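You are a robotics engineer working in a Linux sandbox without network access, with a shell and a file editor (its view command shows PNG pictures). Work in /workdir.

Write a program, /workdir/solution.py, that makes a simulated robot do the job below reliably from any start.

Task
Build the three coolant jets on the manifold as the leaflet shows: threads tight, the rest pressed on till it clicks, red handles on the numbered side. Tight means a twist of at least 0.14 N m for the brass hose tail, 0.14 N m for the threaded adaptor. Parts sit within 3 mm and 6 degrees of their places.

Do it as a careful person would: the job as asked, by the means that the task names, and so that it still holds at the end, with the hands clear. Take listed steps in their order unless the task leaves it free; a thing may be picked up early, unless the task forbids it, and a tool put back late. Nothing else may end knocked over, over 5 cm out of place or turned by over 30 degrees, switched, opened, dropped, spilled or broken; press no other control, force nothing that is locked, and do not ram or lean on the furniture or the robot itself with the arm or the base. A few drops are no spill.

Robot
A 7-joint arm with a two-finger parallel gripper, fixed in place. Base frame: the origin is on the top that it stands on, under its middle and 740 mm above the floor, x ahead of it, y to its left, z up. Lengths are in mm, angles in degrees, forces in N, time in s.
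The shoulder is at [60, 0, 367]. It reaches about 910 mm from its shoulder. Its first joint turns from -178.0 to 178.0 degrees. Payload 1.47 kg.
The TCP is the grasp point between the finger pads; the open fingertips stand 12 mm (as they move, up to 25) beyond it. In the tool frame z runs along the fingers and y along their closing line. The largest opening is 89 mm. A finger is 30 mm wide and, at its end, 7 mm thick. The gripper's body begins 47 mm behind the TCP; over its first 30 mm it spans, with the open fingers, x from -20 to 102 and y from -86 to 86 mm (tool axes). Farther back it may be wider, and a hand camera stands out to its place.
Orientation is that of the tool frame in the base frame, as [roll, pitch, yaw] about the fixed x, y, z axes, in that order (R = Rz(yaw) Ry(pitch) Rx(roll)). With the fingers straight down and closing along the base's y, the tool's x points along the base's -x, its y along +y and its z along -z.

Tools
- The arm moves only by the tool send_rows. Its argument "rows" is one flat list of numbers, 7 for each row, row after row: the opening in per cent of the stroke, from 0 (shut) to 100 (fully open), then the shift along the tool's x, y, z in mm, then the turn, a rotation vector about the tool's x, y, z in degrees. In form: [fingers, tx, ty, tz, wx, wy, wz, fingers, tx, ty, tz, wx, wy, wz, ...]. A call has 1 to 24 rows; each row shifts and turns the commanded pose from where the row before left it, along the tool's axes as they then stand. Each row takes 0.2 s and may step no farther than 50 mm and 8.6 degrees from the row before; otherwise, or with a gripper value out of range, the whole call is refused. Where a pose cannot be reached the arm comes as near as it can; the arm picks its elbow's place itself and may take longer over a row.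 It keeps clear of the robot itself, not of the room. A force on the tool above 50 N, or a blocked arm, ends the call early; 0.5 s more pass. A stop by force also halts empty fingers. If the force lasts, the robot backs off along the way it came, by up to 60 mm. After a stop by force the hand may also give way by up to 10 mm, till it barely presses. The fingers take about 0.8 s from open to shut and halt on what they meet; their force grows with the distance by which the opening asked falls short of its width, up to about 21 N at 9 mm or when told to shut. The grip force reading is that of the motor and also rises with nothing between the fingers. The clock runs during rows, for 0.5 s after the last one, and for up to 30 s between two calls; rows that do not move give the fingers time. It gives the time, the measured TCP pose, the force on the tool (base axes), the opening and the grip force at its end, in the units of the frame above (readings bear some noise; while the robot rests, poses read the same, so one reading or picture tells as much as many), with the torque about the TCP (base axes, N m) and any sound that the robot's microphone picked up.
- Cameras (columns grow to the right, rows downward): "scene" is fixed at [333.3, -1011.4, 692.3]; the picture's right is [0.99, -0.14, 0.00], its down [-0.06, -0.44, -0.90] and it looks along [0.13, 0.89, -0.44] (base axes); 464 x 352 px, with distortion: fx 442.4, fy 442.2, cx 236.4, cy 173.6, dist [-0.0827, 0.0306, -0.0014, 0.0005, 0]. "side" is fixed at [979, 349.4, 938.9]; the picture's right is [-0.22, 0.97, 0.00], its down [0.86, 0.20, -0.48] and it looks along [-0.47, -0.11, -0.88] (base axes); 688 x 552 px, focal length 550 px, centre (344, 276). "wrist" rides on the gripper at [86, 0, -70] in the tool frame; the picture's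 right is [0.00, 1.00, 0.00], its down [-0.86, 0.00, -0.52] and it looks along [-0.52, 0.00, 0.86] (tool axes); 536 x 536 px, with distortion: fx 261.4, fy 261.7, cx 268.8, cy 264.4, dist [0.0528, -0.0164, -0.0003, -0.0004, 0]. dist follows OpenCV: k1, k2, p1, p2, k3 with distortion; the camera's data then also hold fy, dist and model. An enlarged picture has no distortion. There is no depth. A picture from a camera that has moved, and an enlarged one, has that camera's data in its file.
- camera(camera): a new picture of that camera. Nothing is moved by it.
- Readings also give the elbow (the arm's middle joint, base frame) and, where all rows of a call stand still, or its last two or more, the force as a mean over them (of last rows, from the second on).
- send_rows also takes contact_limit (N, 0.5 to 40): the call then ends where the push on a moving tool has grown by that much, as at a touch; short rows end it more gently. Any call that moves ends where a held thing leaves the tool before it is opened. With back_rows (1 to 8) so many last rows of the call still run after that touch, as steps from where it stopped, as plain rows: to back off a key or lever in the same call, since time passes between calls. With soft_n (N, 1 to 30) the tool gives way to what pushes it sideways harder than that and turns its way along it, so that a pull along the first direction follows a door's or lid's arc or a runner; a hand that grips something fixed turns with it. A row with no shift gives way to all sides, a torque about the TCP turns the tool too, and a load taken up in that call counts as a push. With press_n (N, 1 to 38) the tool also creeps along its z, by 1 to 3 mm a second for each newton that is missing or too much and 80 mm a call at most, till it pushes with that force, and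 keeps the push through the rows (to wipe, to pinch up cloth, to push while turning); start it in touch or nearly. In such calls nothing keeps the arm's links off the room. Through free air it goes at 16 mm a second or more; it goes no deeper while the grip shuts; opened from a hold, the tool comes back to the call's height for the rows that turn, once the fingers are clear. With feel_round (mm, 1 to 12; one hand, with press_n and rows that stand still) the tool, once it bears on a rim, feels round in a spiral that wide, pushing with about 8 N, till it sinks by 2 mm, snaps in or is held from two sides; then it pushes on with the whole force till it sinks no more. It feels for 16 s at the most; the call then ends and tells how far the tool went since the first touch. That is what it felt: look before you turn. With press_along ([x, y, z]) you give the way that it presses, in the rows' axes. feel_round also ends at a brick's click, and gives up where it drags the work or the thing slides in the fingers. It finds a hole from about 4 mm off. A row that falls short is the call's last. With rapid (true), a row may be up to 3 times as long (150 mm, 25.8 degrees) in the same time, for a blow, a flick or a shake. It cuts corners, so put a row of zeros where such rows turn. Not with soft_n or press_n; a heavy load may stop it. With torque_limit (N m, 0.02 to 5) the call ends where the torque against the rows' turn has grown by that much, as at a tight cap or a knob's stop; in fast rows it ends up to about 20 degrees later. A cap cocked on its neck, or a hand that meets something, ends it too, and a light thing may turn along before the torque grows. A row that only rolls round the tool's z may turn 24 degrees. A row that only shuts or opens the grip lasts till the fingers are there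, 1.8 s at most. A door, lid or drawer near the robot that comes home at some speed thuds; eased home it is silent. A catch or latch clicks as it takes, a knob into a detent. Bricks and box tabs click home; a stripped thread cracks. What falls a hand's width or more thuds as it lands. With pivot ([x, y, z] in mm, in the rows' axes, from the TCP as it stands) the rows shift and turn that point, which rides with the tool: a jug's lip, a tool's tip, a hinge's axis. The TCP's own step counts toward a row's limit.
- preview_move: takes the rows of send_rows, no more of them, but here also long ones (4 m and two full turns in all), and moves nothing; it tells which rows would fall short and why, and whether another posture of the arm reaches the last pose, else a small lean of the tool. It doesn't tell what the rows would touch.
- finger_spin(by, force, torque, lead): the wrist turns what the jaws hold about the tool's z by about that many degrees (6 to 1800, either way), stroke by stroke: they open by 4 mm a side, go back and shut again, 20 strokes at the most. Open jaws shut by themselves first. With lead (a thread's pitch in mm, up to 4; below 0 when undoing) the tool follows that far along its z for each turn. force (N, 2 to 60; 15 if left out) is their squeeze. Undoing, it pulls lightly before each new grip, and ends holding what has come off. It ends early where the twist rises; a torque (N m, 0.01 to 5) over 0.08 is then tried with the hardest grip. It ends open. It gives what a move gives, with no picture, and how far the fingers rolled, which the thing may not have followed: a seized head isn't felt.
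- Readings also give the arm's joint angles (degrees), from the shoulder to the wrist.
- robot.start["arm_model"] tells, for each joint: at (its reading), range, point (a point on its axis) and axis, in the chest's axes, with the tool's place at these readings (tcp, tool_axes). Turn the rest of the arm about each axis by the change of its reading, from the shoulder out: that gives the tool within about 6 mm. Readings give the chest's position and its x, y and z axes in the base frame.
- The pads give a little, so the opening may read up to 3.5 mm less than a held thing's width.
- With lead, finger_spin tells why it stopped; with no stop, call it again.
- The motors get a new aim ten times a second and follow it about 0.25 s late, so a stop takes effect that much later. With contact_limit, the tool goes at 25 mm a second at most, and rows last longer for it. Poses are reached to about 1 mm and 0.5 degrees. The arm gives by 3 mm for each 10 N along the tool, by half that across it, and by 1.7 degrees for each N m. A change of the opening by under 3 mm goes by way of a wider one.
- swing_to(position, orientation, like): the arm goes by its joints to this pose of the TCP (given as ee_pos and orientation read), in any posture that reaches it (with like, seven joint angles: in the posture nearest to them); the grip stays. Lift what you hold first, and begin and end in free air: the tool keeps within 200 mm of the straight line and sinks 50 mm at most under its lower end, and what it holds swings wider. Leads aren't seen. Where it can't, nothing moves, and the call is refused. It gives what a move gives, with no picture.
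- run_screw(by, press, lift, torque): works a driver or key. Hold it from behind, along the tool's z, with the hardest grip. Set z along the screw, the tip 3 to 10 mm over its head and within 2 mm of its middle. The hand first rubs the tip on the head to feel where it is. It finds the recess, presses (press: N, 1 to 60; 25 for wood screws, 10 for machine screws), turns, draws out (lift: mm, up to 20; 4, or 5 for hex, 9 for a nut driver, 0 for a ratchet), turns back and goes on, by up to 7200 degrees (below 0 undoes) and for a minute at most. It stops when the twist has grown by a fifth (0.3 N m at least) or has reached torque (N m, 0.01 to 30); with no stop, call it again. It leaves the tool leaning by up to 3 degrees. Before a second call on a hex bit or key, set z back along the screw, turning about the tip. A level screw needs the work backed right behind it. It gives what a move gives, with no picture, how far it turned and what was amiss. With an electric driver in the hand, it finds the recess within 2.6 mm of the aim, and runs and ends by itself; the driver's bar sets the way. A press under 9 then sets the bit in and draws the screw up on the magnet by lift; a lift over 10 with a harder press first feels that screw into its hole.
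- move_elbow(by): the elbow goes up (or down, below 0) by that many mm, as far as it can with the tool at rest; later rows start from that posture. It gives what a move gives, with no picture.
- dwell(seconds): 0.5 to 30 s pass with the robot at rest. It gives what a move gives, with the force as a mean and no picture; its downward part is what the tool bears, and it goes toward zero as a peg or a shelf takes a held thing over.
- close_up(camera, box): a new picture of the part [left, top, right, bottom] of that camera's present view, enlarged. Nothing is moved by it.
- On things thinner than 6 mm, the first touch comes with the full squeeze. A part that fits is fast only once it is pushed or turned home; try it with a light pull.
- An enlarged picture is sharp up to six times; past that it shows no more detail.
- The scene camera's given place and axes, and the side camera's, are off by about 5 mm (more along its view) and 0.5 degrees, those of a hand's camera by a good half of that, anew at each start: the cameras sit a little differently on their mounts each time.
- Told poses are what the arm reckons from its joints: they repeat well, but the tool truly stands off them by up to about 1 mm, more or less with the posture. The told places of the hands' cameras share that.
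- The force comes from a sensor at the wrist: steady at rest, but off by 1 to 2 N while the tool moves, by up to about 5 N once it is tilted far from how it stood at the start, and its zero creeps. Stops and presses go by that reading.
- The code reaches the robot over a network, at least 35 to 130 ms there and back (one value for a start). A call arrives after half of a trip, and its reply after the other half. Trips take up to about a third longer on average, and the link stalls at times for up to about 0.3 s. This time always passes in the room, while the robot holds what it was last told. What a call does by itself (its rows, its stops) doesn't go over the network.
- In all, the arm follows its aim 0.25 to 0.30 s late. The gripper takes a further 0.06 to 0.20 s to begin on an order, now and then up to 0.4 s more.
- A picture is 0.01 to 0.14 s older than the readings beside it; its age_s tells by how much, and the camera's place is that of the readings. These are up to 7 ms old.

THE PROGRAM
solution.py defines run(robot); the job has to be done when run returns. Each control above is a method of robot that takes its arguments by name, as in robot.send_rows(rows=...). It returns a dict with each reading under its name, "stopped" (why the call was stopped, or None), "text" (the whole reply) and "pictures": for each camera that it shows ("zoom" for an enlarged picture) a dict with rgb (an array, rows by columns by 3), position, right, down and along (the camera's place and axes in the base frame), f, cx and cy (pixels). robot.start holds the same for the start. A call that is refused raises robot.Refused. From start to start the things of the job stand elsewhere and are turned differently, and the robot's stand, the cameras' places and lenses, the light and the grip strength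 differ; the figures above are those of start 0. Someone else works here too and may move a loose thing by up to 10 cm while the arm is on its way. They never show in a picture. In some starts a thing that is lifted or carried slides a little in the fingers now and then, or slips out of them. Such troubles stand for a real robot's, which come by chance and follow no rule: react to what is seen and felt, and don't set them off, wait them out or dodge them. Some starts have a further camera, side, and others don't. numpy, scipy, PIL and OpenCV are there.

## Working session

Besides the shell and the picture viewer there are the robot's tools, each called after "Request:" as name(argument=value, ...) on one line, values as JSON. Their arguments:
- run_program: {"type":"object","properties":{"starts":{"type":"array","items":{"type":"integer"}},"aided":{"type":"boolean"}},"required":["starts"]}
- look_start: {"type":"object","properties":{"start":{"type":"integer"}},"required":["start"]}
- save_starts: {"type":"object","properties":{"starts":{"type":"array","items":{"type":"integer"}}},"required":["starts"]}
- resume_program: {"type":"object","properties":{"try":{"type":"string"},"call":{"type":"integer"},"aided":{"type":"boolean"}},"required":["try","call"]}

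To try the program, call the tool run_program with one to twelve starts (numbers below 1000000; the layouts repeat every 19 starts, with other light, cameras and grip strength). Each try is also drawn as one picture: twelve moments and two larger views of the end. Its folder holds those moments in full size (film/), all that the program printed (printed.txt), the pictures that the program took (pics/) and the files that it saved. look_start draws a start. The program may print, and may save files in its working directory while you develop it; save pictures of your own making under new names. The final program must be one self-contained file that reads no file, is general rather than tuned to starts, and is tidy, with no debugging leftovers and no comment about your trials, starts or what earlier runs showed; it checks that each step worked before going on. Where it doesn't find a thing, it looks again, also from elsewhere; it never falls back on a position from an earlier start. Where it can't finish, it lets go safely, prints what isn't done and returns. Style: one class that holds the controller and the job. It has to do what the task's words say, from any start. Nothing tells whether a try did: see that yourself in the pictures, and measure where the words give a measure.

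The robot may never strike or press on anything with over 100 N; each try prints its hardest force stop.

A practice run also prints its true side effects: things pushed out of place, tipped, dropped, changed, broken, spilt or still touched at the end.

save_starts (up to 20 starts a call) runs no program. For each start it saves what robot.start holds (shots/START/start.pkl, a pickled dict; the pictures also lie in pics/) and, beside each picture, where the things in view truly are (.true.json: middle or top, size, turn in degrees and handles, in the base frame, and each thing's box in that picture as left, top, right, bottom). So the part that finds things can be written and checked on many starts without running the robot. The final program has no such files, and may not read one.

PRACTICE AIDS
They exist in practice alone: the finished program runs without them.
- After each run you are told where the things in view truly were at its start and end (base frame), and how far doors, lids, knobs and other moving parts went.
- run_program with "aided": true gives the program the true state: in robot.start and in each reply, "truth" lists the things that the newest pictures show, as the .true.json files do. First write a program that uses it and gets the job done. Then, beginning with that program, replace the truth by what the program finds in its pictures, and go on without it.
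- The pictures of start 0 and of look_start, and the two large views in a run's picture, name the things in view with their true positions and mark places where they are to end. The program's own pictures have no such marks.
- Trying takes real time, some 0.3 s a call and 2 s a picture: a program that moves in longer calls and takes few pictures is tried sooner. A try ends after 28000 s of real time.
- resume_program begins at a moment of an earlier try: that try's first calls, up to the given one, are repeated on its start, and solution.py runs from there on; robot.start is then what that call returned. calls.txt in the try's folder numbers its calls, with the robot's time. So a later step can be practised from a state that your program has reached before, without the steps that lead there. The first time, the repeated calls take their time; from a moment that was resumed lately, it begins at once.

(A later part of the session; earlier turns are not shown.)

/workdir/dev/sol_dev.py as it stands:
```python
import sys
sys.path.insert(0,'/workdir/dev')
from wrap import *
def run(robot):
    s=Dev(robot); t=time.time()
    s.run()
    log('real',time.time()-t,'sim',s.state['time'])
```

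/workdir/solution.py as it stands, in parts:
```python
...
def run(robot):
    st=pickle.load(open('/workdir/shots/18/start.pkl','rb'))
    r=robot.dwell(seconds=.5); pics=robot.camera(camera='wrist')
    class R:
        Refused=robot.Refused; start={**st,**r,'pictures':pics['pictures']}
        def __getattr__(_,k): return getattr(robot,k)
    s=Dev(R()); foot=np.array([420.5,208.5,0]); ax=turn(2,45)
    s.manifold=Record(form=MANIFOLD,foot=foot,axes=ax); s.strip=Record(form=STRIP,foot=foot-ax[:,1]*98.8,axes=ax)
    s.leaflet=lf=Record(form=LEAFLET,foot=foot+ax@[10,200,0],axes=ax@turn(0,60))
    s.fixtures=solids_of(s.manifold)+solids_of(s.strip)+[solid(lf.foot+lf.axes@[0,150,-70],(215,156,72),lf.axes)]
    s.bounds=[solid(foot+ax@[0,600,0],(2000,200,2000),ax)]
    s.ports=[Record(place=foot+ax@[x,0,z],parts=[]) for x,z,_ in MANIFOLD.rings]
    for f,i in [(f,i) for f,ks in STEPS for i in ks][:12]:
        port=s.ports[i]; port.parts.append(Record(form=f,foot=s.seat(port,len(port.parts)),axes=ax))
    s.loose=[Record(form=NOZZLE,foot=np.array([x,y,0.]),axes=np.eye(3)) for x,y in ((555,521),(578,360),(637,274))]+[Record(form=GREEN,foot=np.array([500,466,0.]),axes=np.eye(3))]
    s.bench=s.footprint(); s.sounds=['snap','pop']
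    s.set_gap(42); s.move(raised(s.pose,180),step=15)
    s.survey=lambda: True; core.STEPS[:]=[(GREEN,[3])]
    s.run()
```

Request:
resume_program(try="041_start303", call=692, aided=true)

```text
start 303: the program crashed; ended at 1282 s after 4 calls; force stops 0; side effects: none; picture: runs/044_start303/film.png
truly, at the start (base frame, mm): brass hose tail middle [303.0, 233.0, 23.0], turned -19.0 degrees; threaded adaptor middle [346.0, 198.0, 18.0], turned -132.0 degrees; threaded adaptor middle [671.0, 224.0, 18.0], turned 160.0 degrees; threaded adaptor middle [778.0, 417.0, 18.0], turned -178.0 degrees; coolant valve middle [413.0, -13.0, 25.0], turned -161.0 degrees; coolant valve middle [210.0, 107.0, 25.0], turned 68.0 degrees; coolant valve middle [183.0, -161.0, 25.0], turned -149.0 degrees; long grey hose piece middle [326.0, -10.0, 26.0], turned 82.0 degrees; long grey hose piece middle [201.0, 0.0, 26.0], turned 113.0 degrees; long grey hose piece middle [252.0, 154.0, 26.0], turned -160.0 degrees; short green hose piece middle [631.0, 578.0, 16.0], turned -153.0 degrees; short green hose piece middle [634.0, 188.0, 16.0], turned 76.0 degrees; short green hose piece middle [572.0, 104.0, 16.0], turned -132.0 degrees; yellow nozzle middle [551.0, 496.0, 19.0], turned -50.0 degrees; yellow nozzle middle [578.0, 360.0, 19.0], turned 11.0 degrees; yellow nozzle middle [637.0, 274.0, 19.0], turned 51.0 degrees
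truly, at the end (base frame, mm): brass hose tail middle [346.0, 134.0, 49.0], turned 66.0 degrees; threaded adaptor middle [396.0, 184.0, 44.0], turned 9.0 degrees; threaded adaptor middle [445.0, 233.0, 44.0], turned -113.0 degrees; threaded adaptor middle [495.0, 283.0, 44.0], turned -112.0 degrees; coolant valve middle [419.0, 138.0, 14.0], turned 137.0 degrees; coolant valve middle [449.0, 230.0, 76.0], turned 46.0 degrees; coolant valve middle [498.0, 280.0, 76.0], turned 47.0 degrees; long grey hose piece middle [445.0, 233.0, 116.0], turned 37.0 degrees; long grey hose piece middle [495.0, 283.0, 116.0], turned 71.0 degrees; long grey hose piece middle [394.0, 106.0, 13.0], turned 135.0 degrees; short green hose piece middle [494.0, 459.0, 16.0], turned -78.0 degrees; short green hose piece middle [445.0, 233.0, 147.0], turned 17.0 degrees; short green hose piece middle [373.0, 84.0, 13.0], turned -44.0 degrees; yellow nozzle middle [555.0, 521.0, 19.0], turned -63.0 degrees; yellow nozzle middle [578.0, 360.0, 19.0], turned 11.0 degrees; yellow nozzle middle [637.0, 274.0, 19.0], turned 51.0 degrees
Traceback (most recent call last):
  File "solution.py", line 22, in run
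    s.run()
    ~~~~~^^
  File "/workdir/dev/core.py", line 1967, in run
    undone = self.build()
  File "/workdir/dev/core.py", line 1959, in build
    added = self.add(self.ports[number], form)
  File "/workdir/dev/wrap.py", line 53, in add
    n=[p is port for p in s.ports].index(True); s.save()
                                                ~~~~~~^^
  File "/workdir/dev/wrap.py", line 86, in save
    P(open('ck%03d.pkl'%s.ncall,'wb')).dump(d)
    ~~~~~~~~~~~~~~~~~~~~~~~~~~~~~~~~~~~~~~~^^^
AttributeError: Can't get local object 'run.<locals>.<lambda>'
```

```bash
cd /workdir && sed -i 's/s.survey=lambda: True;/Dev.survey=lambda s: True;/' solution.py; cp solution.py dev/sol_t303.py
```

```text
(no output)
```

Request:
resume_program(try="041_start303", call=692, aided=true)

```text
start 303: the program ran to its end; ended at 1347 s after 47 calls; force stops 0; side effects: none; picture: runs/045_start303/film.png
truly, at the start (base frame, mm): brass hose tail middle [303.0, 233.0, 23.0], turned -19.0 degrees; threaded adaptor middle [346.0, 198.0, 18.0], turned -132.0 degrees; threaded adaptor middle [671.0, 224.0, 18.0], turned 160.0 degrees; threaded adaptor middle [778.0, 417.0, 18.0], turned -178.0 degrees; coolant valve middle [413.0, -13.0, 25.0], turned -161.0 degrees; coolant valve middle [210.0, 107.0, 25.0], turned 68.0 degrees; coolant valve middle [183.0, -161.0, 25.0], turned -149.0 degrees; long grey hose piece middle [326.0, -10.0, 26.0], turned 82.0 degrees; long grey hose piece middle [201.0, 0.0, 26.0], turned 113.0 degrees; long grey hose piece middle [252.0, 154.0, 26.0], turned -160.0 degrees; short green hose piece middle [631.0, 578.0, 16.0], turned -153.0 degrees; short green hose piece middle [634.0, 188.0, 16.0], turned 76.0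 degrees; short green hose piece middle [572.0, 104.0, 16.0], turned -132.0 degrees; yellow nozzle middle [551.0, 496.0, 19.0], turned -50.0 degrees; yellow nozzle middle [578.0, 360.0, 19.0], turned 11.0 degrees; yellow nozzle middle [637.0, 274.0, 19.0], turned 51.0 degrees
truly, at the end (base frame, mm): brass hose tail middle [346.0, 134.0, 49.0], turned 66.0 degrees; threaded adaptor middle [396.0, 184.0, 44.0], turned 9.0 degrees; threaded adaptor middle [445.0, 233.0, 44.0], turned -113.0 degrees; threaded adaptor middle [495.0, 283.0, 44.0], turned -112.0 degrees; coolant valve middle [419.0, 138.0, 14.0], turned 137.0 degrees; coolant valve middle [449.0, 230.0, 76.0], turned 46.0 degrees; coolant valve middle [498.0, 280.0, 76.0], turned 47.0 degrees; long grey hose piece middle [445.0, 233.0, 116.0], turned 37.0 degrees; long grey hose piece middle [495.0, 283.0, 116.0], turned 71.0 degrees; long grey hose piece middle [394.0, 106.0, 13.0], turned 135.0 degrees; short green hose piece middle [393.0, 353.0, 16.0], turned -76.0 degrees; short green hose piece middle [445.0, 233.0, 147.0], turned 17.0 degrees; short green hose piece middle [373.0, 84.0, 13.0], turned -44.0 degrees; yellow nozzle middle [555.0, 521.0, 19.0], turned -63.0 degrees; yellow nozzle middle [578.0, 360.0, 19.0], turned 11.0 degrees; yellow nozzle middle [637.0, 274.0, 19.0], turned 51.0 degrees
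Not done: the jet at port 1, which has come apart, and the steps still to come.
```

```bash
cd /workdir && cp dev/pure_v2.py solution.py; cat runs/045_start303/log.txt | cut -c1-250; cat /tmp/mc_a.txt | cut -c1-200
```

```text
== short green hose piece 3 #2 t=1282 real=9
    swing_to [ 86.  32. -49. 133. -19. -46.  34.] -> [ 30. -22.   0. 139.   0.  52.  -0.] [9.0, -28.0, 659.1] t 1286.3
 pick v1 #13 [488.  458.4   0. ] 0.71 err [-6.  -0.6  0. ] yaw 0/-78.0 tilt 0.0/0 | pose [225.   0.] gt 0 direct gap 26.0 foot [ 1.2 -0.  26.5]
 stands short green hose piece False v4
 stands short green hose piece True v5
 stands long grey hose piece True v7
 held v8 0.86 moved [ 2.5 -3.5 -3.6] J [48, 27, -1, 126, 1, 28, -1] err [-3.8  2.1  3.9] yaw 2/-76.0 tilt 0.9/0
   #39 send_r [389.0, 348.9, 26.9] [-0.1, 0.2, 0.0] 26.0 ['TOUCH']
 put #41 [389.2 354.2   0. ]
>>> Not done: the jet at port 1, which has come apart, and the steps still to come.
3000 L14 lant valve r498 rel100 man[ 67. -17.  48.] OK0 3s ['r503 gt0 t0', 'r437 gt78 t-15', ''] ['lie', 0]
3001 L6 low nozzle r447 rel-48 man[ 49. -58.   9.] OK2 2s ['', '', 'r620 gt-90 t16', '', 'r618 gt94 t-12', ''] ['shove[180.   0.] t-15 0s', 'lie', 0]
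3002 L8 hose piece r422 rel31 man[10. 70. 13.] OK0 2s ['r400 gt54 t-36'] [0]
3003 L18 low nozzle r455 rel-5 man[ 31. -62.   9.] OK2 4s ['', '', 'r625 gt94 t-12', ''] ['shove[190.   0.] t-30 3s', 0]
3004 L6 low nozzle r455 rel-32 man[73. -2. 45.] OK3 21s ['', '', '', 'r597 gt94 t-12', ''] ['shove[ 0. 30.] t30 0s', 'shove[155.   0.] t-42 17s', 0]
3005 L10 low nozzle r569 rel35 man[156.  23.  15.] OK0 2s ['r554 gt74 t-32', ''] [0]
3006 L2 lant valve r471 rel176 man[-14. -93.  24.] OK0 2s ['r496 gt74 t-19'] [0]
3007 L18 low nozzle r577 rel69 man[182.  47.   9.] OK0 1s ['r571 gt94 t-12', ''] [0]
3008 L15 low nozzle r520 rel46 man[112. -49.   9.] OK2 2s ['', '', 'r628 gt94 t-12', ''] ['shove[125.  -0.] t-15 0s', 0]
3009 L5 lant valve r410 rel98 man[19. 86. 12.] OK0 1s ['r415 gt70 t-23', ''] [0]
3010 L18 lant valve r421 rel5 man[-23. -96.  24.] OK0 0s ['r395 gt54 t-39'] [0]
3011 L17 hose piece r484 rel154 man[93. 73. 13.] OK0 1s ['r507 gt54 t-36', ''] [0]
3012 L11 lant valve r333 rel-46 man[-56. 102.  12.] OK0 1s ['r316 gt78 t-15'] [0]
3013 L16 lant valve r475 rel164 man[69. 72. 12.] OK0 1s ['r499 gt54 t-39'] [0]
3014 L5  hose tail r419 rel105 man[-48. -53.  14.] OK0 1s ['r425 gt74 t-18', ''] [0]
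3015 L9 lant valve r431 rel166 man[12. 68. 12.] OK0 1s ['r455 gt54 t-39'] [0]
3016 L13 lant valve r308 rel-148 man[53. 74. 12.] OK0 0s ['r330 gt54 t-39'] [0]
3017 L4 low nozzle r414 rel156 man[55. 14. 45.] FAIL no way was found to take a yellow nozzle 55s ['', '', '', '', '', '', ''] ['shove[  8. -29.] t-29 18s', 'shove[-0. 30.] t-15 0s', 'shove[ -8. -29.]
3018 L10 hose piece r511 rel-159 man[ 58. -47.  12.] OK0 2s ['r526 gt12 t12', 'r655 gt-42 t57'] ['lie', 0]
3019 L16 hose piece r497 rel-158 man[93. 75. 12.] OK0 1s ['r512 gt78 t-21', ''] [0]
3020 L11 hose piece r517 rel-180 man[108. -53.  13.] OK0 3s ['r543 gt0 t0', 'r364 gt66 t-24', ''] ['lie', 0]
3021 L10  hose tail r426 rel66 man[-41. -40.  14.] OK3 9s ['', '', '', 'r381 gt0 t0', 'r628 gt66 t-26', ''] ['shove[0. 0.] t41 2s', 'shove[-77. -21.] t-42 2s', 'lie', 0]
3022 L16 hose piece r650 rel17 man[217. -31.  12.] OK0 1s ['r635 gt86 t-13', ''] [0]
3023 L6 hose piece r475 rel-174 man[ 70. -82.  25.] OK0 2s ['r501 gt70 t-20'] [0]
3024 L2 lant valve r633 rel149 man[209. -17.  12.] OK0 4s ['r655 gt78 t-15'] [0]
3025 L17  hose tail r222 rel-31 man[-188.  102.   14.] OK0 0s ['r203 gt60 t-32', ''] [0]
3026 L4 ed adaptor r338 rel-49 man[-33.  -2.  50.] OK0 1s ['r326 gt60 t-30', ''] [0]
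3027 L6 ed adaptor r319 rel-110 man[-67.   1.  50.] OK0 3s ['r325 gt0 t0', 'r349 gt66 t-24', ''] ['lie', 0]
3028 L3 ed adaptor r458 rel91 man[16. -0. 50.] OK0 0s ['r458 gt-34 t56', ''] [0]
3029 L7 ed adaptor r428 rel19 man[-11.   5.  50.] OK0 2s ['r410 gt60 t-30', ''] [0]
3030 L10 low nozzle r311 rel105 man[-80. 129.   9.] OK0 1s ['r317 gt0 t0', 'r342 gt94 t-12', ''] ['lie', 0]
3031 L7 ed adaptor r432 rel119 man[ -77. -102.   26.] OK0 1s ['r441 gt60 t-30', ''] [0]
3032 L11 ed adaptor r426 rel-63 man[38. 72. 14.] OK0 7s ['r418 gt90 t0', 'r571 gt66 t-24', ''] ['lie', 0]
3033 L6 lant valve r470 rel-145 man[97. 53. 12.] OK1 2s ['r491 gt90 t-3', '', 'r458 gt54 t-39', '', ''] ['lie', 0]
3034 L4 hose piece r490 rel9 man[  83. -105.   24.] OK0 1s ['r474 gt82 t-17', ''] [0]
3035 L3 hose piece r373 rel4 man[-54.  51.  13.] OK0 4s ['r347 gt0 t0', '', 'r350 gt78 t-12'] ['lie', 0]
3036 L16 low nozzle r568 rel160 man[ 96. -87.  21.] OK1 4s ['r585 gt0 t0', 'r660 gt94 t-12', ''] ['lie', 0]
3037 L16 hose piece r416 rel-56 man[ 2. 59. 12.] OK0 3s ['r408 gt-106 t-6', 'r408 gt82 t-17', ''] ['lie', 0]
3038 L4 ed adaptor r553 rel-14 man[176. -63.  14.] OK0 1s ['r536 gt70 t-20', ''] [0]
3039 L9 low nozzle r584 rel124 man[169.  57.   9.] OK0 1s ['r594 gt94 t-12'] [0]
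3040 L10 hose piece r447 rel-178 man[40. 60. 12.] OK0 1s ['r463 gt-12 t-12', 'r430 gt86 t-13', ''] ['lie', 0]
3041 L17 hose piece r392 rel-59 man[-12. 118.  13.] OK0 1s ['r379 gt60 t-30', ''] [0]
3042 L15 low nozzle r546 rel123 man[156.  27.  15.] OK0 2s ['r556 gt-12 t-12', 'r621 gt94 t-12', ''] ['lie', 0]
3043 L15 low nozzle r317 rel-8 man[-70.  79.   9.] OK1 1s ['r298 gt94 t-12', ''] [0]
3044 L0 lant valve r414 rel-89 man[ 7. 16. 48.] OK0 10s ['r414 gt0 t0', 'r416 gt78 t-15'] ['lie', 0]
3045 L7 low nozzle r423 rel-86 man[ 8. 67.  9.] OK0 2s ['r422 gt-106 t0', 'r417 gt94 t-12'] ['lie', 0]
3046 L6 hose piece r443 rel129 man[64. 13. 49.] OK2 9s ['', '', 'r464 gt0 t0', '', 'r439 gt70 t-20', ''] ['shove[ 0. 30.] t42 0s', 'lie', 0]
3047 L3 lant valve r470 rel24 man[ -7. -64.  12.] OK0 2s ['r447 gt12 t12', 'r352 gt78 t-15', ''] ['lie', 0]
```

```bash
cd /workdir && pkill -f mc.py; cp dev/sol_dev.py solution.py; cat dev/sum.sh
```

```text
for d in /workdir/runs/$1_*; do echo "--- $(basename $d) $(tail -1 $d/log.txt | cut -c1-12)"; grep -E "^>>>|pop|push False|crack|thud|preview|STOP|shove|tighten False" $d/log.txt | cut -c1-150 | grep -v "jets are built" | sed 's/>>> Trying again, as//'; done
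```

Request:
run_program(starts=[300,303,310,400,401,402,403,404,405,406,407,408], aided=true)

```text
start 300: the program ran to its end; ended at 1146 s after 617 calls; force stops 0; side effects: none; picture: runs/046_start300/film.png
truly, at the start (base frame, mm): brass hose tail middle [169.0, -255.0, 23.0], turned 34.0 degrees; threaded adaptor middle [525.0, -134.0, 24.0], turned -111.0 degrees; threaded adaptor middle [492.0, 7.0, 18.0], turned -164.0 degrees; threaded adaptor middle [738.0, -164.0, 18.0], turned -178.0 degrees; coolant valve middle [413.0, 17.0, 25.0], turned -106.0 degrees; coolant valve middle [341.0, -11.0, 25.0], turned -99.0 degrees; coolant valve middle [193.0, -198.0, 25.0], turned -53.0 degrees; long grey hose piece middle [280.0, -236.0, 26.0], turned 139.0 degrees; long grey hose piece middle [184.0, -111.0, 26.0], turned 1.0 degrees; long grey hose piece middle [491.0, -261.0, 26.0], turned -155.0 degrees; short green hose piece middle [681.0, -183.0, 16.0], turned -79.0 degrees; short green hose piece middle [583.0, -277.0, 16.0], turned -71.0 degrees; short green hose piece middle [685.0, -240.0, 16.0], turned -105.0 degrees; yellow nozzle middle [835.0, -247.0, 19.0], turned -109.0 degrees; yellow nozzle middle [686.0, -105.0, 19.0], turned 25.0 degrees; yellow nozzle middle [819.0, 50.0, 19.0], turned 4.0 degrees
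truly, at the end (base frame, mm): brass hose tail middle [340.0, -100.0, 49.0], turned 142.0 degrees; threaded adaptor middle [480.0, -100.0, 44.0], turned 24.0 degrees; threaded adaptor middle [410.0, -100.0, 44.0], turned -95.0 degrees; threaded adaptor middle [550.0, -100.0, 44.0], turned -97.0 degrees; coolant valve middle [480.0, -104.0, 76.0], turned 0.0 degrees; coolant valve middle [410.0, -104.0, 76.0], turned 1.0 degrees; coolant valve middle [550.0, -104.0, 76.0], turned 0.0 degrees; long grey hose piece middle [480.0, -100.0, 116.0], turned 94.0 degrees; long grey hose piece middle [550.0, -100.0, 116.0], turned -39.0 degrees; long grey hose piece middle [410.0, -100.0, 116.0], turned 145.0 degrees; short green hose piece middle [480.0, -100.0, 147.0], turned -139.0 degrees; short green hose piece middle [410.0, -100.0, 147.0], turned -130.0 degrees; short green hose piece middle [550.0, -100.0, 147.0], turned -163.0 degrees; yellow nozzle middle [550.0, -100.0, 172.0], turned 133.0 degrees; yellow nozzle middle [410.0, -100.0, 171.0], turned -51.0 degrees; yellow nozzle middle [480.0, -100.0, 170.0], turned -84.0 degrees
The three jets are built.

start 303: the program ran to its end; ended at 1171 s after 629 calls; force stops 0; side effects: none; picture: runs/046_start303/film.png
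truly, at the start (base frame, mm): brass hose tail middle [303.0, 233.0, 23.0], turned -19.0 degrees; threaded adaptor middle [346.0, 198.0, 18.0], turned -132.0 degrees; threaded adaptor middle [671.0, 224.0, 18.0], turned 160.0 degrees; threaded adaptor middle [778.0, 417.0, 18.0], turned -178.0 degrees; coolant valve middle [413.0, -13.0, 25.0], turned -161.0 degrees; coolant valve middle [210.0, 107.0, 25.0], turned 68.0 degrees; coolant valve middle [183.0, -161.0, 25.0], turned -149.0 degrees; long grey hose piece middle [326.0, -10.0, 26.0], turned 82.0 degrees; long grey hose piece middle [201.0, 0.0, 26.0], turned 113.0 degrees; long grey hose piece middle [252.0, 154.0, 26.0], turned -160.0 degrees; short green hose piece middle [631.0, 578.0, 16.0], turned -153.0 degrees; short green hose piece middle [634.0, 188.0, 16.0], turned 76.0 degrees; short green hose piece middle [572.0, 104.0, 16.0], turned -132.0 degrees; yellow nozzle middle [551.0, 496.0, 19.0], turned -50.0 degrees; yellow nozzle middle [578.0, 360.0, 19.0], turned 11.0 degrees; yellow nozzle middle [637.0, 274.0, 19.0], turned 51.0 degrees
truly, at the end (base frame, mm): brass hose tail middle [346.0, 134.0, 49.0], turned 67.0 degrees; threaded adaptor middle [396.0, 184.0, 44.0], turned 10.0 degrees; threaded adaptor middle [445.0, 233.0, 44.0], turned -112.0 degrees; threaded adaptor middle [495.0, 283.0, 44.0], turned -112.0 degrees; coolant valve middle [399.0, 181.0, 76.0], turned 45.0 degrees; coolant valve middle [449.0, 230.0, 76.0], turned 46.0 degrees; coolant valve middle [498.0, 280.0, 76.0], turned 46.0 degrees; long grey hose piece middle [445.0, 233.0, 116.0], turned 37.0 degrees; long grey hose piece middle [495.0, 283.0, 116.0], turned 71.0 degrees; long grey hose piece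 middle [396.0, 184.0, 116.0], turned -172.0 degrees; short green hose piece middle [495.0, 283.0, 147.0], turned 101.0 degrees; short green hose piece middle [445.0, 233.0, 147.0], turned 16.0 degrees; short green hose piece middle [396.0, 184.0, 147.0], turned -178.0 degrees; yellow nozzle middle [495.0, 283.0, 171.0], turned -141.0 degrees; yellow nozzle middle [396.0, 184.0, 170.0], turned -85.0 degrees; yellow nozzle middle [445.0, 233.0, 171.0], turned -9.0 degrees
The three jets are built.

start 310: the program ran to its end; ended at 1434 s after 663 calls; force stops 0; side effects: none; picture: runs/046_start310/film.png
truly, at the start (base frame, mm): brass hose tail middle [381.0, -21.0, 23.0], turned 2.0 degrees; threaded adaptor middle [271.0, -12.0, 18.0], turned 109.0 degrees; threaded adaptor middle [466.0, -150.0, 18.0], turned 128.0 degrees; threaded adaptor middle [281.0, -195.0, 18.0], turned -168.0 degrees; coolant valve middle [508.0, -17.0, 25.0], turned -92.0 degrees; coolant valve middle [137.0, -143.0, 25.0], turned -118.0 degrees; coolant valve middle [215.0, -223.0, 25.0], turned 20.0 degrees; long grey hose piece middle [389.0, -274.0, 26.0], turned 149.0 degrees; long grey hose piece middle [119.0, -213.0, 26.0], turned -147.0 degrees; long grey hose piece middle [217.0, -144.0, 26.0], turned 51.0 degrees; short green hose piece middle [338.0, -256.0, 16.0], turned -101.0 degrees; short green hose piece middle [663.0, -78.0, 16.0], turned 52.0 degrees; short green hose piece middle [834.0, -251.0, 16.0], turned 70.0 degrees; yellow nozzle middle [701.0, -171.0, 19.0], turned 180.0 degrees; yellow nozzle middle [603.0, -259.0, 19.0], turned -174.0 degrees; yellow nozzle middle [834.0, -78.0, 19.0], turned 148.0 degrees
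truly, at the end (base frame, mm): brass hose tail middle [340.0, -100.0, 49.0], turned 81.0 degrees; threaded adaptor middle [550.0, -100.0, 44.0], turned -157.0 degrees; threaded adaptor middle [410.0, -100.0, 44.0], turned -97.0 degrees; threaded adaptor middle [480.0, -100.0, 44.0], turned -96.0 degrees; coolant valve middle [410.0, -104.0, 76.0], turned -1.0 degrees; coolant valve middle [550.0, -105.0, 76.0], turned -1.0 degrees; coolant valve middle [480.0, -105.0, 76.0], turned -3.0 degrees; long grey hose piece middle [410.0, -100.0, 116.0], turned 104.0 degrees; long grey hose piece middle [550.0, -100.0, 116.0], turned -163.0 degrees; long grey hose piece middle [480.0, -100.0, 116.0], turned 10.0 degrees; short green hose piece middle [410.0, -100.0, 147.0], turned -116.0 degrees; short green hose piece middle [480.0, -100.0, 147.0], turned -23.0 degrees; short green hose piece middle [550.0, -100.0, 147.0], turned -26.0 degrees; yellow nozzle middle [480.0, -100.0, 172.0], turned 104.0 degrees; yellow nozzle middle [410.0, -100.0, 171.0], turned 126.0 degrees; yellow nozzle middle [550.0, -100.0, 170.0], turned 66.0 degrees
The three jets are built.

start 400: the program ran to its end; ended at 1375 s after 703 calls; force stops 0; side effects: none; picture: runs/046_start400/film.png
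truly, at the start (base frame, mm): brass hose tail middle [337.0, -35.0, 23.0], turned 7.0 degrees; threaded adaptor middle [604.0, 75.0, 18.0], turned 88.0 degrees; threaded adaptor middle [341.0, 76.0, 24.0], turned 0.0 degrees; threaded adaptor middle [706.0, 326.0, 18.0], turned -155.0 degrees; coolant valve middle [371.0, 260.0, 25.0], turned -90.0 degrees; coolant valve middle [261.0, 33.0, 25.0], turned 167.0 degrees; coolant valve middle [228.0, -179.0, 25.0], turned -124.0 degrees; long grey hose piece middle [382.0, 25.0, 26.0], turned -51.0 degrees; long grey hose piece middle [390.0, -58.0, 26.0], turned -69.0 degrees; long grey hose piece middle [439.0, -20.0, 26.0], turned -83.0 degrees; short green hose piece middle [653.0, 282.0, 16.0], turned 22.0 degrees; short green hose piece middle [411.0, 215.0, 16.0], turned 166.0 degrees; short green hose piece middle [492.0, 381.0, 16.0], turned 18.0 degrees; yellow nozzle middle [632.0, 205.0, 19.0], turned -168.0 degrees; yellow nozzle middle [755.0, 228.0, 19.0], turned 12.0 degrees; yellow nozzle middle [556.0, 450.0, 19.0], turned 88.0 degrees
truly, at the end (base frame, mm): brass hose tail middle [382.0, 99.0, 49.0], turned 121.0 degrees; threaded adaptor middle [481.0, 198.0, 44.0], turned -179.0 degrees; threaded adaptor middle [431.0, 149.0, 44.0], turned 61.0 degrees; threaded adaptor middle [530.0, 248.0, 44.0], turned -59.0 degrees; coolant valve middle [434.0, 146.0, 76.0], turned 46.0 degrees; coolant valve middle [484.0, 195.0, 76.0], turned 46.0 degrees; coolant valve middle [533.0, 244.0, 76.0], turned 43.0 degrees; long grey hose piece middle [431.0, 149.0, 116.0], turned -66.0 degrees; long grey hose piece middle [530.0, 248.0, 116.0], turned -99.0 degrees; long grey hose piece middle [481.0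, 198.0, 116.0], turned -113.0 degrees; short green hose piece middle [530.0, 248.0, 147.0], turned 165.0 degrees; short green hose piece middle [431.0, 149.0, 147.0], turned 90.0 degrees; short green hose piece middle [481.0, 198.0, 147.0], turned -57.0 degrees; yellow nozzle middle [431.0, 149.0, 172.0], turned 117.0 degrees; yellow nozzle middle [530.0, 248.0, 170.0], turned -48.0 degrees; yellow nozzle middle [481.0, 198.0, 171.0], turned 13.0 degrees
The three jets are built.

start 401: the program ran to its end; ended at 1065 s after 582 calls; force stops 0; side effects: none; picture: runs/046_start401/film.png
truly, at the start (base frame, mm): brass hose tail middle [193.0, -214.0, 23.0], turned 1.0 degrees; threaded adaptor middle [509.0, -119.0, 18.0], turned 103.0 degrees; threaded adaptor middle [508.0, -366.0, 18.0], turned -146.0 degrees; threaded adaptor middle [719.0, -147.0, 18.0], turned -22.0 degrees; coolant valve middle [174.0, -155.0, 25.0], turned 124.0 degrees; coolant valve middle [182.0, -312.0, 25.0], turned -164.0 degrees; coolant valve middle [277.0, -359.0, 25.0], turned 21.0 degrees; long grey hose piece middle [423.0, -249.0, 26.0], turned 138.0 degrees; long grey hose piece middle [372.0, -365.0, 26.0], turned 126.0 degrees; long grey hose piece middle [271.0, -213.0, 26.0], turned -4.0 degrees; short green hose piece middle [365.0, -114.0, 16.0], turned -37.0 degrees; short green hose piece middle [663.0, -162.0, 16.0], turned -24.0 degrees; short green hose piece middle [775.0, -55.0, 16.0], turned 65.0 degrees; yellow nozzle middle [686.0, -245.0, 19.0], turned 165.0 degrees; yellow nozzle middle [457.0, -113.0, 19.0], turned -60.0 degrees; yellow nozzle middle [596.0, -264.0, 19.0], turned 127.0 degrees
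truly, at the end (base frame, mm): brass hose tail middle [340.0, -200.0, 49.0], turned -106.0 degrees; threaded adaptor middle [410.0, -200.0, 44.0], turned -170.0 degrees; threaded adaptor middle [480.0, -200.0, 44.0], turned -51.0 degrees; threaded adaptor middle [550.0, -200.0, 44.0], turned 8.0 degrees; coolant valve middle [480.0, -205.0, 76.0], turned 1.0 degrees; coolant valve middle [550.0, -205.0, 76.0], turned 1.0 degrees; coolant valve middle [410.0, -204.0, 76.0], turned -1.0 degrees; long grey hose piece middle [480.0, -200.0, 116.0], turned 143.0 degrees; long grey hose piece middle [550.0, -200.0, 116.0], turned 96.0 degrees; long grey hose piece middle [410.0, -200.0, 116.0], turned -49.0 degrees; short green hose piece middle [410.0, -200.0, 147.0], turned -97.0 degrees; short green hose piece middle [480.0, -200.0, 147.0], turned -99.0 degrees; short green hose piece middle [550.0, -200.0, 147.0], turned -11.0 degrees; yellow nozzle middle [550.0, -200.0, 171.0], turned 105.0 degrees; yellow nozzle middle [410.0, -200.0, 171.0], turned -136.0 degrees; yellow nozzle middle [480.0, -200.0, 171.0], turned 96.0 degrees
The three jets are built.

start 402: the program ran to its end; ended at 1050 s after 600 calls; force stops 0; side effects: none; picture: runs/046_start402/film.png
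truly, at the start (base frame, mm): brass hose tail middle [550.0, -365.0, 23.0], turned 64.0 degrees; threaded adaptor middle [465.0, -363.0, 18.0], turned 18.0 degrees; threaded adaptor middle [188.0, -284.0, 18.0], turned 69.0 degrees; threaded adaptor middle [394.0, -92.0, 18.0], turned -1.0 degrees; coolant valve middle [166.0, -222.0, 25.0], turned 1.0 degrees; coolant valve middle [402.0, -389.0, 25.0], turned -14.0 degrees; coolant valve middle [311.0, -115.0, 25.0], turned 76.0 degrees; long grey hose piece middle [313.0, -363.0, 26.0], turned 76.0 degrees; long grey hose piece middle [248.0, -378.0, 26.0], turned 145.0 degrees; long grey hose piece middle [90.0, -373.0, 26.0], turned 102.0 degrees; short green hose piece middle [507.0, -98.0, 16.0], turned 163.0 degrees; short green hose piece middle [726.0, -164.0, 16.0], turned -167.0 degrees; short green hose piece middle [643.0, -132.0, 16.0], turned -12.0 degrees; yellow nozzle middle [710.0, -332.0, 19.0], turned 17.0 degrees; yellow nozzle middle [811.0, -103.0, 19.0], turned 177.0 degrees; yellow nozzle middle [605.0, -346.0, 19.0], turned 176.0 degrees
truly, at the end (base frame, mm): brass hose tail middle [340.0, -200.0, 49.0], turned 131.0 degrees; threaded adaptor middle [480.0, -200.0, 44.0], turned 110.0 degrees; threaded adaptor middle [550.0, -200.0, 44.0], turned -169.0 degrees; threaded adaptor middle [410.0, -200.0, 44.0], turned 69.0 degrees; coolant valve middle [550.0, -205.0, 76.0], turned -1.0 degrees; coolant valve middle [480.0, -205.0, 76.0], turned 0.0 degrees; coolant valve middle [410.0, -204.0, 76.0], turned 0.0 degrees; long grey hose piece middle [410.0, -200.0, 116.0], turned 45.0 degrees; long grey hose piece middle [480.0, -200.0, 116.0], turned 115.0 degrees; long grey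 hose piece middle [550.0, -200.0, 116.0], turned 102.0 degrees; short green hose piece middle [410.0, -200.0, 147.0], turned 89.0 degrees; short green hose piece middle [550.0, -200.0, 147.0], turned 118.0 degrees; short green hose piece middle [480.0, -200.0, 147.0], turned -87.0 degrees; yellow nozzle middle [480.0, -200.0, 171.0], turned -51.0 degrees; yellow nozzle middle [550.0, -200.0, 172.0], turned 107.0 degrees; yellow nozzle middle [410.0, -200.0, 172.0], turned 116.0 degrees
The three jets are built.

start 403: the program ran to its end; ended at 1169 s after 621 calls; force stops 0; side effects: none; picture: runs/046_start403/film.png
truly, at the start (base frame, mm): brass hose tail middle [176.0, -183.0, 23.0], turned 167.0 degrees; threaded adaptor middle [231.0, -80.0, 18.0], turned 158.0 degrees; threaded adaptor middle [124.0, -163.0, 18.0], turned -4.0 degrees; threaded adaptor middle [433.0, -11.0, 18.0], turned -142.0 degrees; coolant valve middle [366.0, -33.0, 25.0], turned -111.0 degrees; coolant valve middle [-6.0, -182.0, 25.0], turned 90.0 degrees; coolant valve middle [185.0, -300.0, 25.0], turned 161.0 degrees; long grey hose piece middle [393.0, -344.0, 26.0], turned 179.0 degrees; long grey hose piece middle [246.0, -238.0, 26.0], turned -53.0 degrees; long grey hose piece middle [265.0, -7.0, 26.0], turned -4.0 degrees; short green hose piece middle [676.0, -7.0, 16.0], turned 118.0 degrees; short green hose piece middle [605.0, -175.0, 16.0], turned -32.0 degrees; short green hose piece middle [697.0, -189.0, 16.0], turned 24.0 degrees; yellow nozzle middle [431.0, -61.0, 19.0], turned 74.0 degrees; yellow nozzle middle [658.0, -65.0, 19.0], turned -175.0 degrees; yellow nozzle middle [561.0, -53.0, 19.0], turned 25.0 degrees
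truly, at the end (base frame, mm): brass hose tail middle [290.0, -150.0, 49.0], turned -111.0 degrees; threaded adaptor middle [430.0, -150.0, 44.0], turned -125.0 degrees; threaded adaptor middle [500.0, -150.0, 44.0], turned 131.0 degrees; threaded adaptor middle [360.0, -150.0, 44.0], turned -168.0 degrees; coolant valve middle [360.0, -154.0, 76.0], turned 1.0 degrees; coolant valve middle [500.0, -155.0, 76.0], turned -3.0 degrees; coolant valve middle [430.0, -154.0, 76.0], turned -1.0 degrees; long grey hose piece middle [430.0, -150.0, 116.0], turned 134.0 degrees; long grey hose piece middle [360.0, -150.0, 116.0], turned -83.0 degrees; long grey hose piece middle [500.0, -150.0, 116.0], turned -99.0 degrees; short green hose piece middle [500.0, -150.0, 147.0], turned 88.0 degrees; short green hose piece middle [360.0, -150.0, 147.0], turned -107.0 degrees; short green hose piece middle [430.0, -150.0, 147.0], turned -52.0 degrees; yellow nozzle middle [360.0, -150.0, 171.0], turned 15.0 degrees; yellow nozzle middle [500.0, -150.0, 170.0], turned 110.0 degrees; yellow nozzle middle [430.0, -150.0, 170.0], turned -51.0 degrees
The three jets are built.

start 404: the program ran to its end; ended at 1127 s after 626 calls; force stops 0; side effects: none; picture: runs/046_start404/film.png
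truly, at the start (base frame, mm): brass hose tail middle [209.0, -180.0, 23.0], turned -61.0 degrees; threaded adaptor middle [456.0, -126.0, 18.0], turned -99.0 degrees; threaded adaptor middle [764.0, -131.0, 18.0], turned -49.0 degrees; threaded adaptor middle [517.0, -120.0, 18.0], turned -158.0 degrees; coolant valve middle [120.0, -300.0, 25.0], turned 4.0 degrees; coolant valve middle [145.0, -183.0, 25.0], turned -72.0 degrees; coolant valve middle [281.0, -364.0, 25.0], turned -84.0 degrees; long grey hose piece middle [399.0, -369.0, 26.0], turned 138.0 degrees; long grey hose piece middle [218.0, -383.0, 26.0], turned 172.0 degrees; long grey hose piece middle [335.0, -108.0, 26.0], turned -152.0 degrees; short green hose piece middle [862.0, -149.0, 16.0], turned 73.0 degrees; short green hose piece middle [635.0, -239.0, 16.0], turned -8.0 degrees; short green hose piece middle [702.0, -354.0, 16.0], turned 18.0 degrees; yellow nozzle middle [732.0, -267.0, 19.0], turned -140.0 degrees; yellow nozzle middle [528.0, -372.0, 19.0], turned 160.0 degrees; yellow nozzle middle [585.0, -108.0, 19.0], turned -171.0 degrees
truly, at the end (base frame, mm): brass hose tail middle [340.0, -200.0, 49.0], turned 9.0 degrees; threaded adaptor middle [480.0, -200.0, 44.0], turned 10.0 degrees; threaded adaptor middle [550.0, -200.0, 44.0], turned 10.0 degrees; threaded adaptor middle [410.0, -200.0, 44.0], turned -113.0 degrees; coolant valve middle [550.0, -205.0, 76.0], turned -1.0 degrees; coolant valve middle [480.0, -205.0, 76.0], turned -1.0 degrees; coolant valve middle [410.0, -204.0, 76.0], turned 1.0 degrees; long grey hose piece middle [480.0, -200.0, 116.0], turned 93.0 degrees; long grey hose piece middle [550.0, -200.0, 116.0], turned 157.0 degrees; long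 grey hose piece middle [410.0, -200.0, 116.0], turned 148.0 degrees; short green hose piece middle [550.0, -200.0, 147.0], turned -28.0 degrees; short green hose piece middle [410.0, -200.0, 147.0], turned -68.0 degrees; short green hose piece middle [480.0, -200.0, 147.0], turned -45.0 degrees; yellow nozzle middle [550.0, -200.0, 171.0], turned 160.0 degrees; yellow nozzle middle [480.0, -200.0, 170.0], turned 116.0 degrees; yellow nozzle middle [410.0, -200.0, 170.0], turned 116.0 degrees
The three jets are built.

start 405: the program ran to its end; ended at 1633 s after 722 calls; force stops 0; side effects: none; picture: runs/046_start405/film.png
truly, at the start (base frame, mm): brass hose tail middle [381.0, -21.0, 23.0], turned 2.0 degrees; threaded adaptor middle [271.0, -12.0, 18.0], turned 109.0 degrees; threaded adaptor middle [466.0, -150.0, 18.0], turned 128.0 degrees; threaded adaptor middle [281.0, -195.0, 18.0], turned -168.0 degrees; coolant valve middle [508.0, -17.0, 25.0], turned -92.0 degrees; coolant valve middle [137.0, -143.0, 25.0], turned -118.0 degrees; coolant valve middle [215.0, -223.0, 25.0], turned 20.0 degrees; long grey hose piece middle [389.0, -274.0, 26.0], turned 149.0 degrees; long grey hose piece middle [119.0, -213.0, 26.0], turned -147.0 degrees; long grey hose piece middle [217.0, -144.0, 26.0], turned 51.0 degrees; short green hose piece middle [338.0, -256.0, 16.0], turned -101.0 degrees; short green hose piece middle [663.0, -78.0, 16.0], turned 52.0 degrees; short green hose piece middle [834.0, -251.0, 16.0], turned 70.0 degrees; yellow nozzle middle [701.0, -171.0, 19.0], turned 180.0 degrees; yellow nozzle middle [603.0, -259.0, 19.0], turned -174.0 degrees; yellow nozzle middle [834.0, -78.0, 19.0], turned 148.0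 degrees
truly, at the end (base frame, mm): brass hose tail middle [340.0, -100.0, 49.0], turned 23.0 degrees; threaded adaptor middle [550.0, -100.0, 44.0], turned 142.0 degrees; threaded adaptor middle [410.0, -100.0, 44.0], turned -97.0 degrees; threaded adaptor middle [480.0, -100.0, 44.0], turned -95.0 degrees; coolant valve middle [410.0, -104.0, 76.0], turned 1.0 degrees; coolant valve middle [550.0, -105.0, 76.0], turned 0.0 degrees; coolant valve middle [480.0, -105.0, 76.0], turned 0.0 degrees; long grey hose piece middle [410.0, -100.0, 116.0], turned 104.0 degrees; long grey hose piece middle [550.0, -100.0, 116.0], turned -163.0 degrees; long grey hose piece middle [480.0, -100.0, 116.0], turned 5.0 degrees; short green hose piece middle [410.0, -100.0, 147.0], turned -116.0 degrees; short green hose piece middle [480.0, -100.0, 147.0], turned -22.0 degrees; short green hose piece middle [550.0, -100.0, 147.0], turned -26.0 degrees; yellow nozzle middle [480.0, -100.0, 170.0], turned 104.0 degrees; yellow nozzle middle [410.0, -100.0, 171.0], turned 126.0 degrees; yellow nozzle middle [550.0, -100.0, 172.0], turned 67.0 degrees
The three jets are built.

start 406: the program ran to its end; ended at 1712 s after 618 calls; force stops 0; side effects: jet long on the floor; picture: runs/046_start406/film.png
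truly, at the start (base frame, mm): brass hose tail middle [309.0, 405.0, 23.0], turned 54.0 degrees; threaded adaptor middle [429.0, 665.0, 18.0], turned -122.0 degrees; threaded adaptor middle [419.0, 353.0, 18.0], turned 62.0 degrees; threaded adaptor middle [276.0, 611.0, 18.0], turned -98.0 degrees; coolant valve middle [347.0, 187.0, 25.0], turned -76.0 degrees; coolant valve middle [163.0, 396.0, 25.0], turned -166.0 degrees; coolant valve middle [226.0, 97.0, 25.0], turned -6.0 degrees; long grey hose piece middle [170.0, 468.0, 26.0], turned -74.0 degrees; long grey hose piece middle [408.0, 183.0, 26.0], turned 91.0 degrees; long grey hose piece middle [279.0, -22.0, 26.0], turned 168.0 degrees; short green hose piece middle [369.0, 716.0, 16.0], turned -141.0 degrees; short green hose piece middle [347.0, 620.0, 16.0], turned -68.0 degrees; short green hose piece middle [426.0, 558.0, 16.0], turned -9.0 degrees; yellow nozzle middle [161.0, 741.0, 19.0], turned 62.0 degrees; yellow nozzle middle [133.0, 534.0, 19.0], turned -108.0 degrees; yellow nozzle middle [143.0, 606.0, 19.0], turned -179.0 degrees
truly, at the end (base frame, mm): brass hose tail middle [250.0, 290.0, 49.0], turned 161.0 degrees; threaded adaptor middle [250.0, 500.0, 44.0], turned -76.0 degrees; threaded adaptor middle [250.0, 360.0, 44.0], turned 163.0 degrees; threaded adaptor middle [250.0, 430.0, 44.0], turned -18.0 degrees; coolant valve middle [254.0, 430.0, 76.0], turned 90.0 degrees; coolant valve middle [254.0, 360.0, 76.0], turned 90.0 degrees; coolant valve middle [254.0, 500.0, 76.0], turned 90.0 degrees; long grey hose piece middle [250.0, 360.0, 116.0], turned -164.0 degrees; long grey hose piece middle [250.0, 430.0, 116.0], turned 57.0 degrees; long grey hose piece middle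 [-33.0, -378.0, -727.0], turned 48.0 degrees; short green hose piece middle [369.0, 716.0, 16.0], turned -141.0 degrees; short green hose piece middle [347.0, 620.0, 16.0], turned -68.0 degrees; short green hose piece middle [426.0, 558.0, 16.0], turned -9.0 degrees; yellow nozzle middle [161.0, 741.0, 19.0], turned 62.0 degrees; yellow nozzle middle [133.0, 534.0, 19.0], turned -108.0 degrees; yellow nozzle middle [143.0, 606.0, 19.0], turned -179.0 degrees
Not done: the long grey hose piece at port 3, and all that follows.

start 407: the program ran to its end; ended at 1468 s after 726 calls; force stops 0; side effects: none; picture: runs/046_start407/film.png
truly, at the start (base frame, mm): brass hose tail middle [606.0, 307.0, 12.0], turned 133.0 degrees; threaded adaptor middle [692.0, 222.0, 18.0], turned 27.0 degrees; threaded adaptor middle [645.0, 335.0, 18.0], turned -32.0 degrees; threaded adaptor middle [621.0, 217.0, 18.0], turned 165.0 degrees; coolant valve middle [583.0, 54.0, 25.0], turned 37.0 degrees; coolant valve middle [518.0, 7.0, 25.0], turned -106.0 degrees; coolant valve middle [280.0, 85.0, 25.0], turned 42.0 degrees; long grey hose piece middle [373.0, -70.0, 26.0], turned -136.0 degrees; long grey hose piece middle [381.0, -128.0, 26.0], turned -138.0 degrees; long grey hose piece middle [373.0, 3.0, 26.0], turned -66.0 degrees; short green hose piece middle [386.0, 184.0, 16.0], turned -128.0 degrees; short green hose piece middle [696.0, 401.0, 16.0], turned 69.0 degrees; short green hose piece middle [422.0, 308.0, 16.0], turned -76.0 degrees; yellow nozzle middle [484.0, 375.0, 19.0], turned -92.0 degrees; yellow nozzle middle [745.0, 299.0, 19.0], turned -138.0 degrees; yellow nozzle middle [806.0, 277.0, 19.0], turned 147.0 degrees
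truly, at the end (base frame, mm): brass hose tail middle [382.0, 99.0, 49.0], turned -58.0 degrees; threaded adaptor middle [481.0, 198.0, 44.0], turned 121.0 degrees; threaded adaptor middle [530.0, 247.0, 44.0], turned 3.0 degrees; threaded adaptor middle [431.0, 148.0, 44.0], turned -118.0 degrees; coolant valve middle [484.0, 195.0, 76.0], turned 44.0 degrees; coolant valve middle [533.0, 244.0, 76.0], turned 44.0 degrees; coolant valve middle [434.0, 145.0, 76.0], turned 44.0 degrees; long grey hose piece middle [481.0, 198.0, 116.0], turned -151.0 degrees; long grey hose piece middle [530.0, 247.0, 116.0], turned -153.0 degrees; long grey hose piece middle [431.0, 148.0, 116.0], turned -111.0 degrees; short green hose piece middle [431.0, 148.0, 147.0], turned -162.0 degrees; short green hose piece middle [530.0, 247.0, 147.0], turned -3.0 degrees; short green hose piece middle [481.0, 198.0, 147.0], turned -152.0 degrees; yellow nozzle middle [431.0, 148.0, 171.0], turned -166.0 degrees; yellow nozzle middle [481.0, 198.0, 171.0], turned 162.0 degrees; yellow nozzle middle [530.0, 247.0, 171.0], turned 57.0 degrees
The three jets are built.

start 408: the program ran to its end; ended at 1181 s after 578 calls; force stops 0; side effects: none; picture: runs/046_start408/film.png
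truly, at the start (base frame, mm): brass hose tail middle [372.0, -385.0, 23.0], turned 110.0 degrees; threaded adaptor middle [689.0, -172.0, 18.0], turned -29.0 degrees; threaded adaptor middle [305.0, -370.0, 18.0], turned 50.0 degrees; threaded adaptor middle [324.0, -113.0, 18.0], turned -30.0 degrees; coolant valve middle [450.0, -381.0, 25.0], turned 79.0 degrees; coolant valve middle [79.0, -285.0, 25.0], turned -64.0 degrees; coolant valve middle [244.0, -229.0, 25.0], turned -72.0 degrees; long grey hose piece middle [245.0, -286.0, 26.0], turned -56.0 degrees; long grey hose piece middle [175.0, -100.0, 26.0], turned 43.0 degrees; long grey hose piece middle [102.0, -357.0, 26.0], turned -64.0 degrees; short green hose piece middle [521.0, -147.0, 16.0], turned 66.0 degrees; short green hose piece middle [409.0, -119.0, 16.0], turned -51.0 degrees; short green hose piece middle [705.0, -274.0, 16.0], turned 24.0 degrees; yellow nozzle middle [606.0, -100.0, 19.0], turned -154.0 degrees; yellow nozzle middle [518.0, -384.0, 19.0], turned 109.0 degrees; yellow nozzle middle [641.0, -351.0, 19.0], turned -168.0 degrees
truly, at the end (base frame, mm): brass hose tail middle [340.0, -200.0, 49.0], turned -171.0 degrees; threaded adaptor middle [480.0, -200.0, 44.0], turned 12.0 degrees; threaded adaptor middle [550.0, -200.0, 44.0], turned 129.0 degrees; threaded adaptor middle [410.0, -200.0, 44.0], turned 71.0 degrees; coolant valve middle [480.0, -204.0, 76.0], turned 1.0 degrees; coolant valve middle [550.0, -204.0, 76.0], turned -1.0 degrees; coolant valve middle [410.0, -204.0, 76.0], turned 1.0 degrees; long grey hose piece middle [410.0, -200.0, 116.0], turned -101.0 degrees; long grey hose piece middle [480.0, -200.0, 116.0], turned -15.0 degrees; long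 grey hose piece middle [550.0, -200.0, 116.0], turned -64.0 degrees; short green hose piece middle [480.0, -200.0, 147.0], turned 66.0 degrees; short green hose piece middle [410.0, -200.0, 147.0], turned -20.0 degrees; short green hose piece middle [550.0, -200.0, 147.0], turned -37.0 degrees; yellow nozzle middle [480.0, -200.0, 171.0], turned 130.0 degrees; yellow nozzle middle [410.0, -200.0, 171.0], turned 63.0 degrees; yellow nozzle middle [550.0, -200.0, 172.0], turned 131.0 degrees
The three jets are built.
```

```bash
cd /workdir && cp dev/pure_v2.py solution.py; sh dev/sum.sh 046; echo; grep -h "   arm #" runs/046_*/log.txt | wc -l;  grep -h "   arm #" runs/046_*/log.txt | awk '$13<130' | cut -c1-220 | head -50
```

```text
--- 046_start300 real 2103.95
--- 046_start303 real 1989.62
--- 046_start310 real 2651.33
--- 046_start400 real 2276.87
 the threaded adaptor slipped out of the fingers.
 the place chosen for a part does not suit.
   #326 send_r [317.2, -175.1, 170.1] [-0.9, 0.1, 0.4] 0.0 ['heard: thud', 'stopped in row 10: the held thing left the tool']
 the coolant valve slipped out of the fingers.
 a short green hose piece is no longer where it was.
   #506 send_r [542.6, 251.7, 195.9] [0.1, 0.1, 0.2] 0.0 ['heard: thud, thud', 'stopped in row 16: the held thing left the tool']
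 the short green hose piece slipped out of the fingers.
--- 046_start401 real 1850.00
 a yellow nozzle is no longer where it was.
--- 046_start402 real 1706.74
  tighten False 120.0 [0.02, 0.0, 0.02] 27s
--- 046_start403 real 2098.39
--- 046_start404 real 1877.55
 the fingers did not close on the threaded adaptor.
--- 046_start405 real 2995.65
 a brass hose tail is no longer where it was.
--- 046_start406 real 2998.03
   #417 send_r [271.9, 390.5, 220.8] [-0.9, 0.2, 0.7] 0.0 ['heard: thud, thud, thud', 'stopped in row 16: the held thing left the tool']
 the long grey hose piece slipped out of the fingers.
>>> Not done: the long grey hose piece at port 3, and all that follows.
--- 046_start407 real 2552.31
--- 046_start408 real 2270.79
 a long grey hose piece is no longer where it was.

23
```

```bash
cd /workdir && grep -n "" runs/046_start406/log.txt | grep -v "   arm #" | awk -F: '$1>0' | sed -n '/== long grey hose piece 3/,$p' | cut -c1-230 | head -50
```

```text
80:== long grey hose piece 3 #390 t=869 real=1781
81: pick v55 #398 [279.1 -22.3   0. ] 0.77 err [ 0.1 -0.3  0.3] yaw 0/168.0 tilt 0.0/0 | pose [180. -12.] gt -12 RELAY gap 25.5 foot [ 9.2  0.  40.3]
82: held v56 0.79 moved [-0.4 -0.3  0.1] J [26, 8, 8, 151, -2, 34, 2] err [-0.6  0.2 -0.4] yaw 33/-159.0 tilt 0.7/0
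83:   #405 send_r [319.5, 174.0, 41.5] [-0.6, 0.7, 0.4] 25.5 ['TOUCH']
84: put #407 [320.  174.6   0. ]
85: pick v57 #415 [320.4 174.8   0. ] 0.76 err [-0.6 -0.2  0.2] yaw 0/-159.0 tilt 0.0/0 | pose [210.   0.] gt 0 direct gap 25.5 foot [ 0.6  0.  43.9]
86:   #417 send_r [271.9, 390.5, 220.8] [-0.9, 0.2, 0.7] 0.0 ['heard: thud, thud, thud', 'stopped in row 16: the held thing left the tool']
87:>>> Trying again, as the long grey hose piece slipped out of the fingers.
92:search v59..86 loose 7 lacking ['long grey hose piece']
94:search v87..118 loose 7 lacking ['long grey hose piece']
95:>>> Not done: the long grey hose piece at port 3, and all that follows.
96:real 2998.033390045166 sim 1711.5
```

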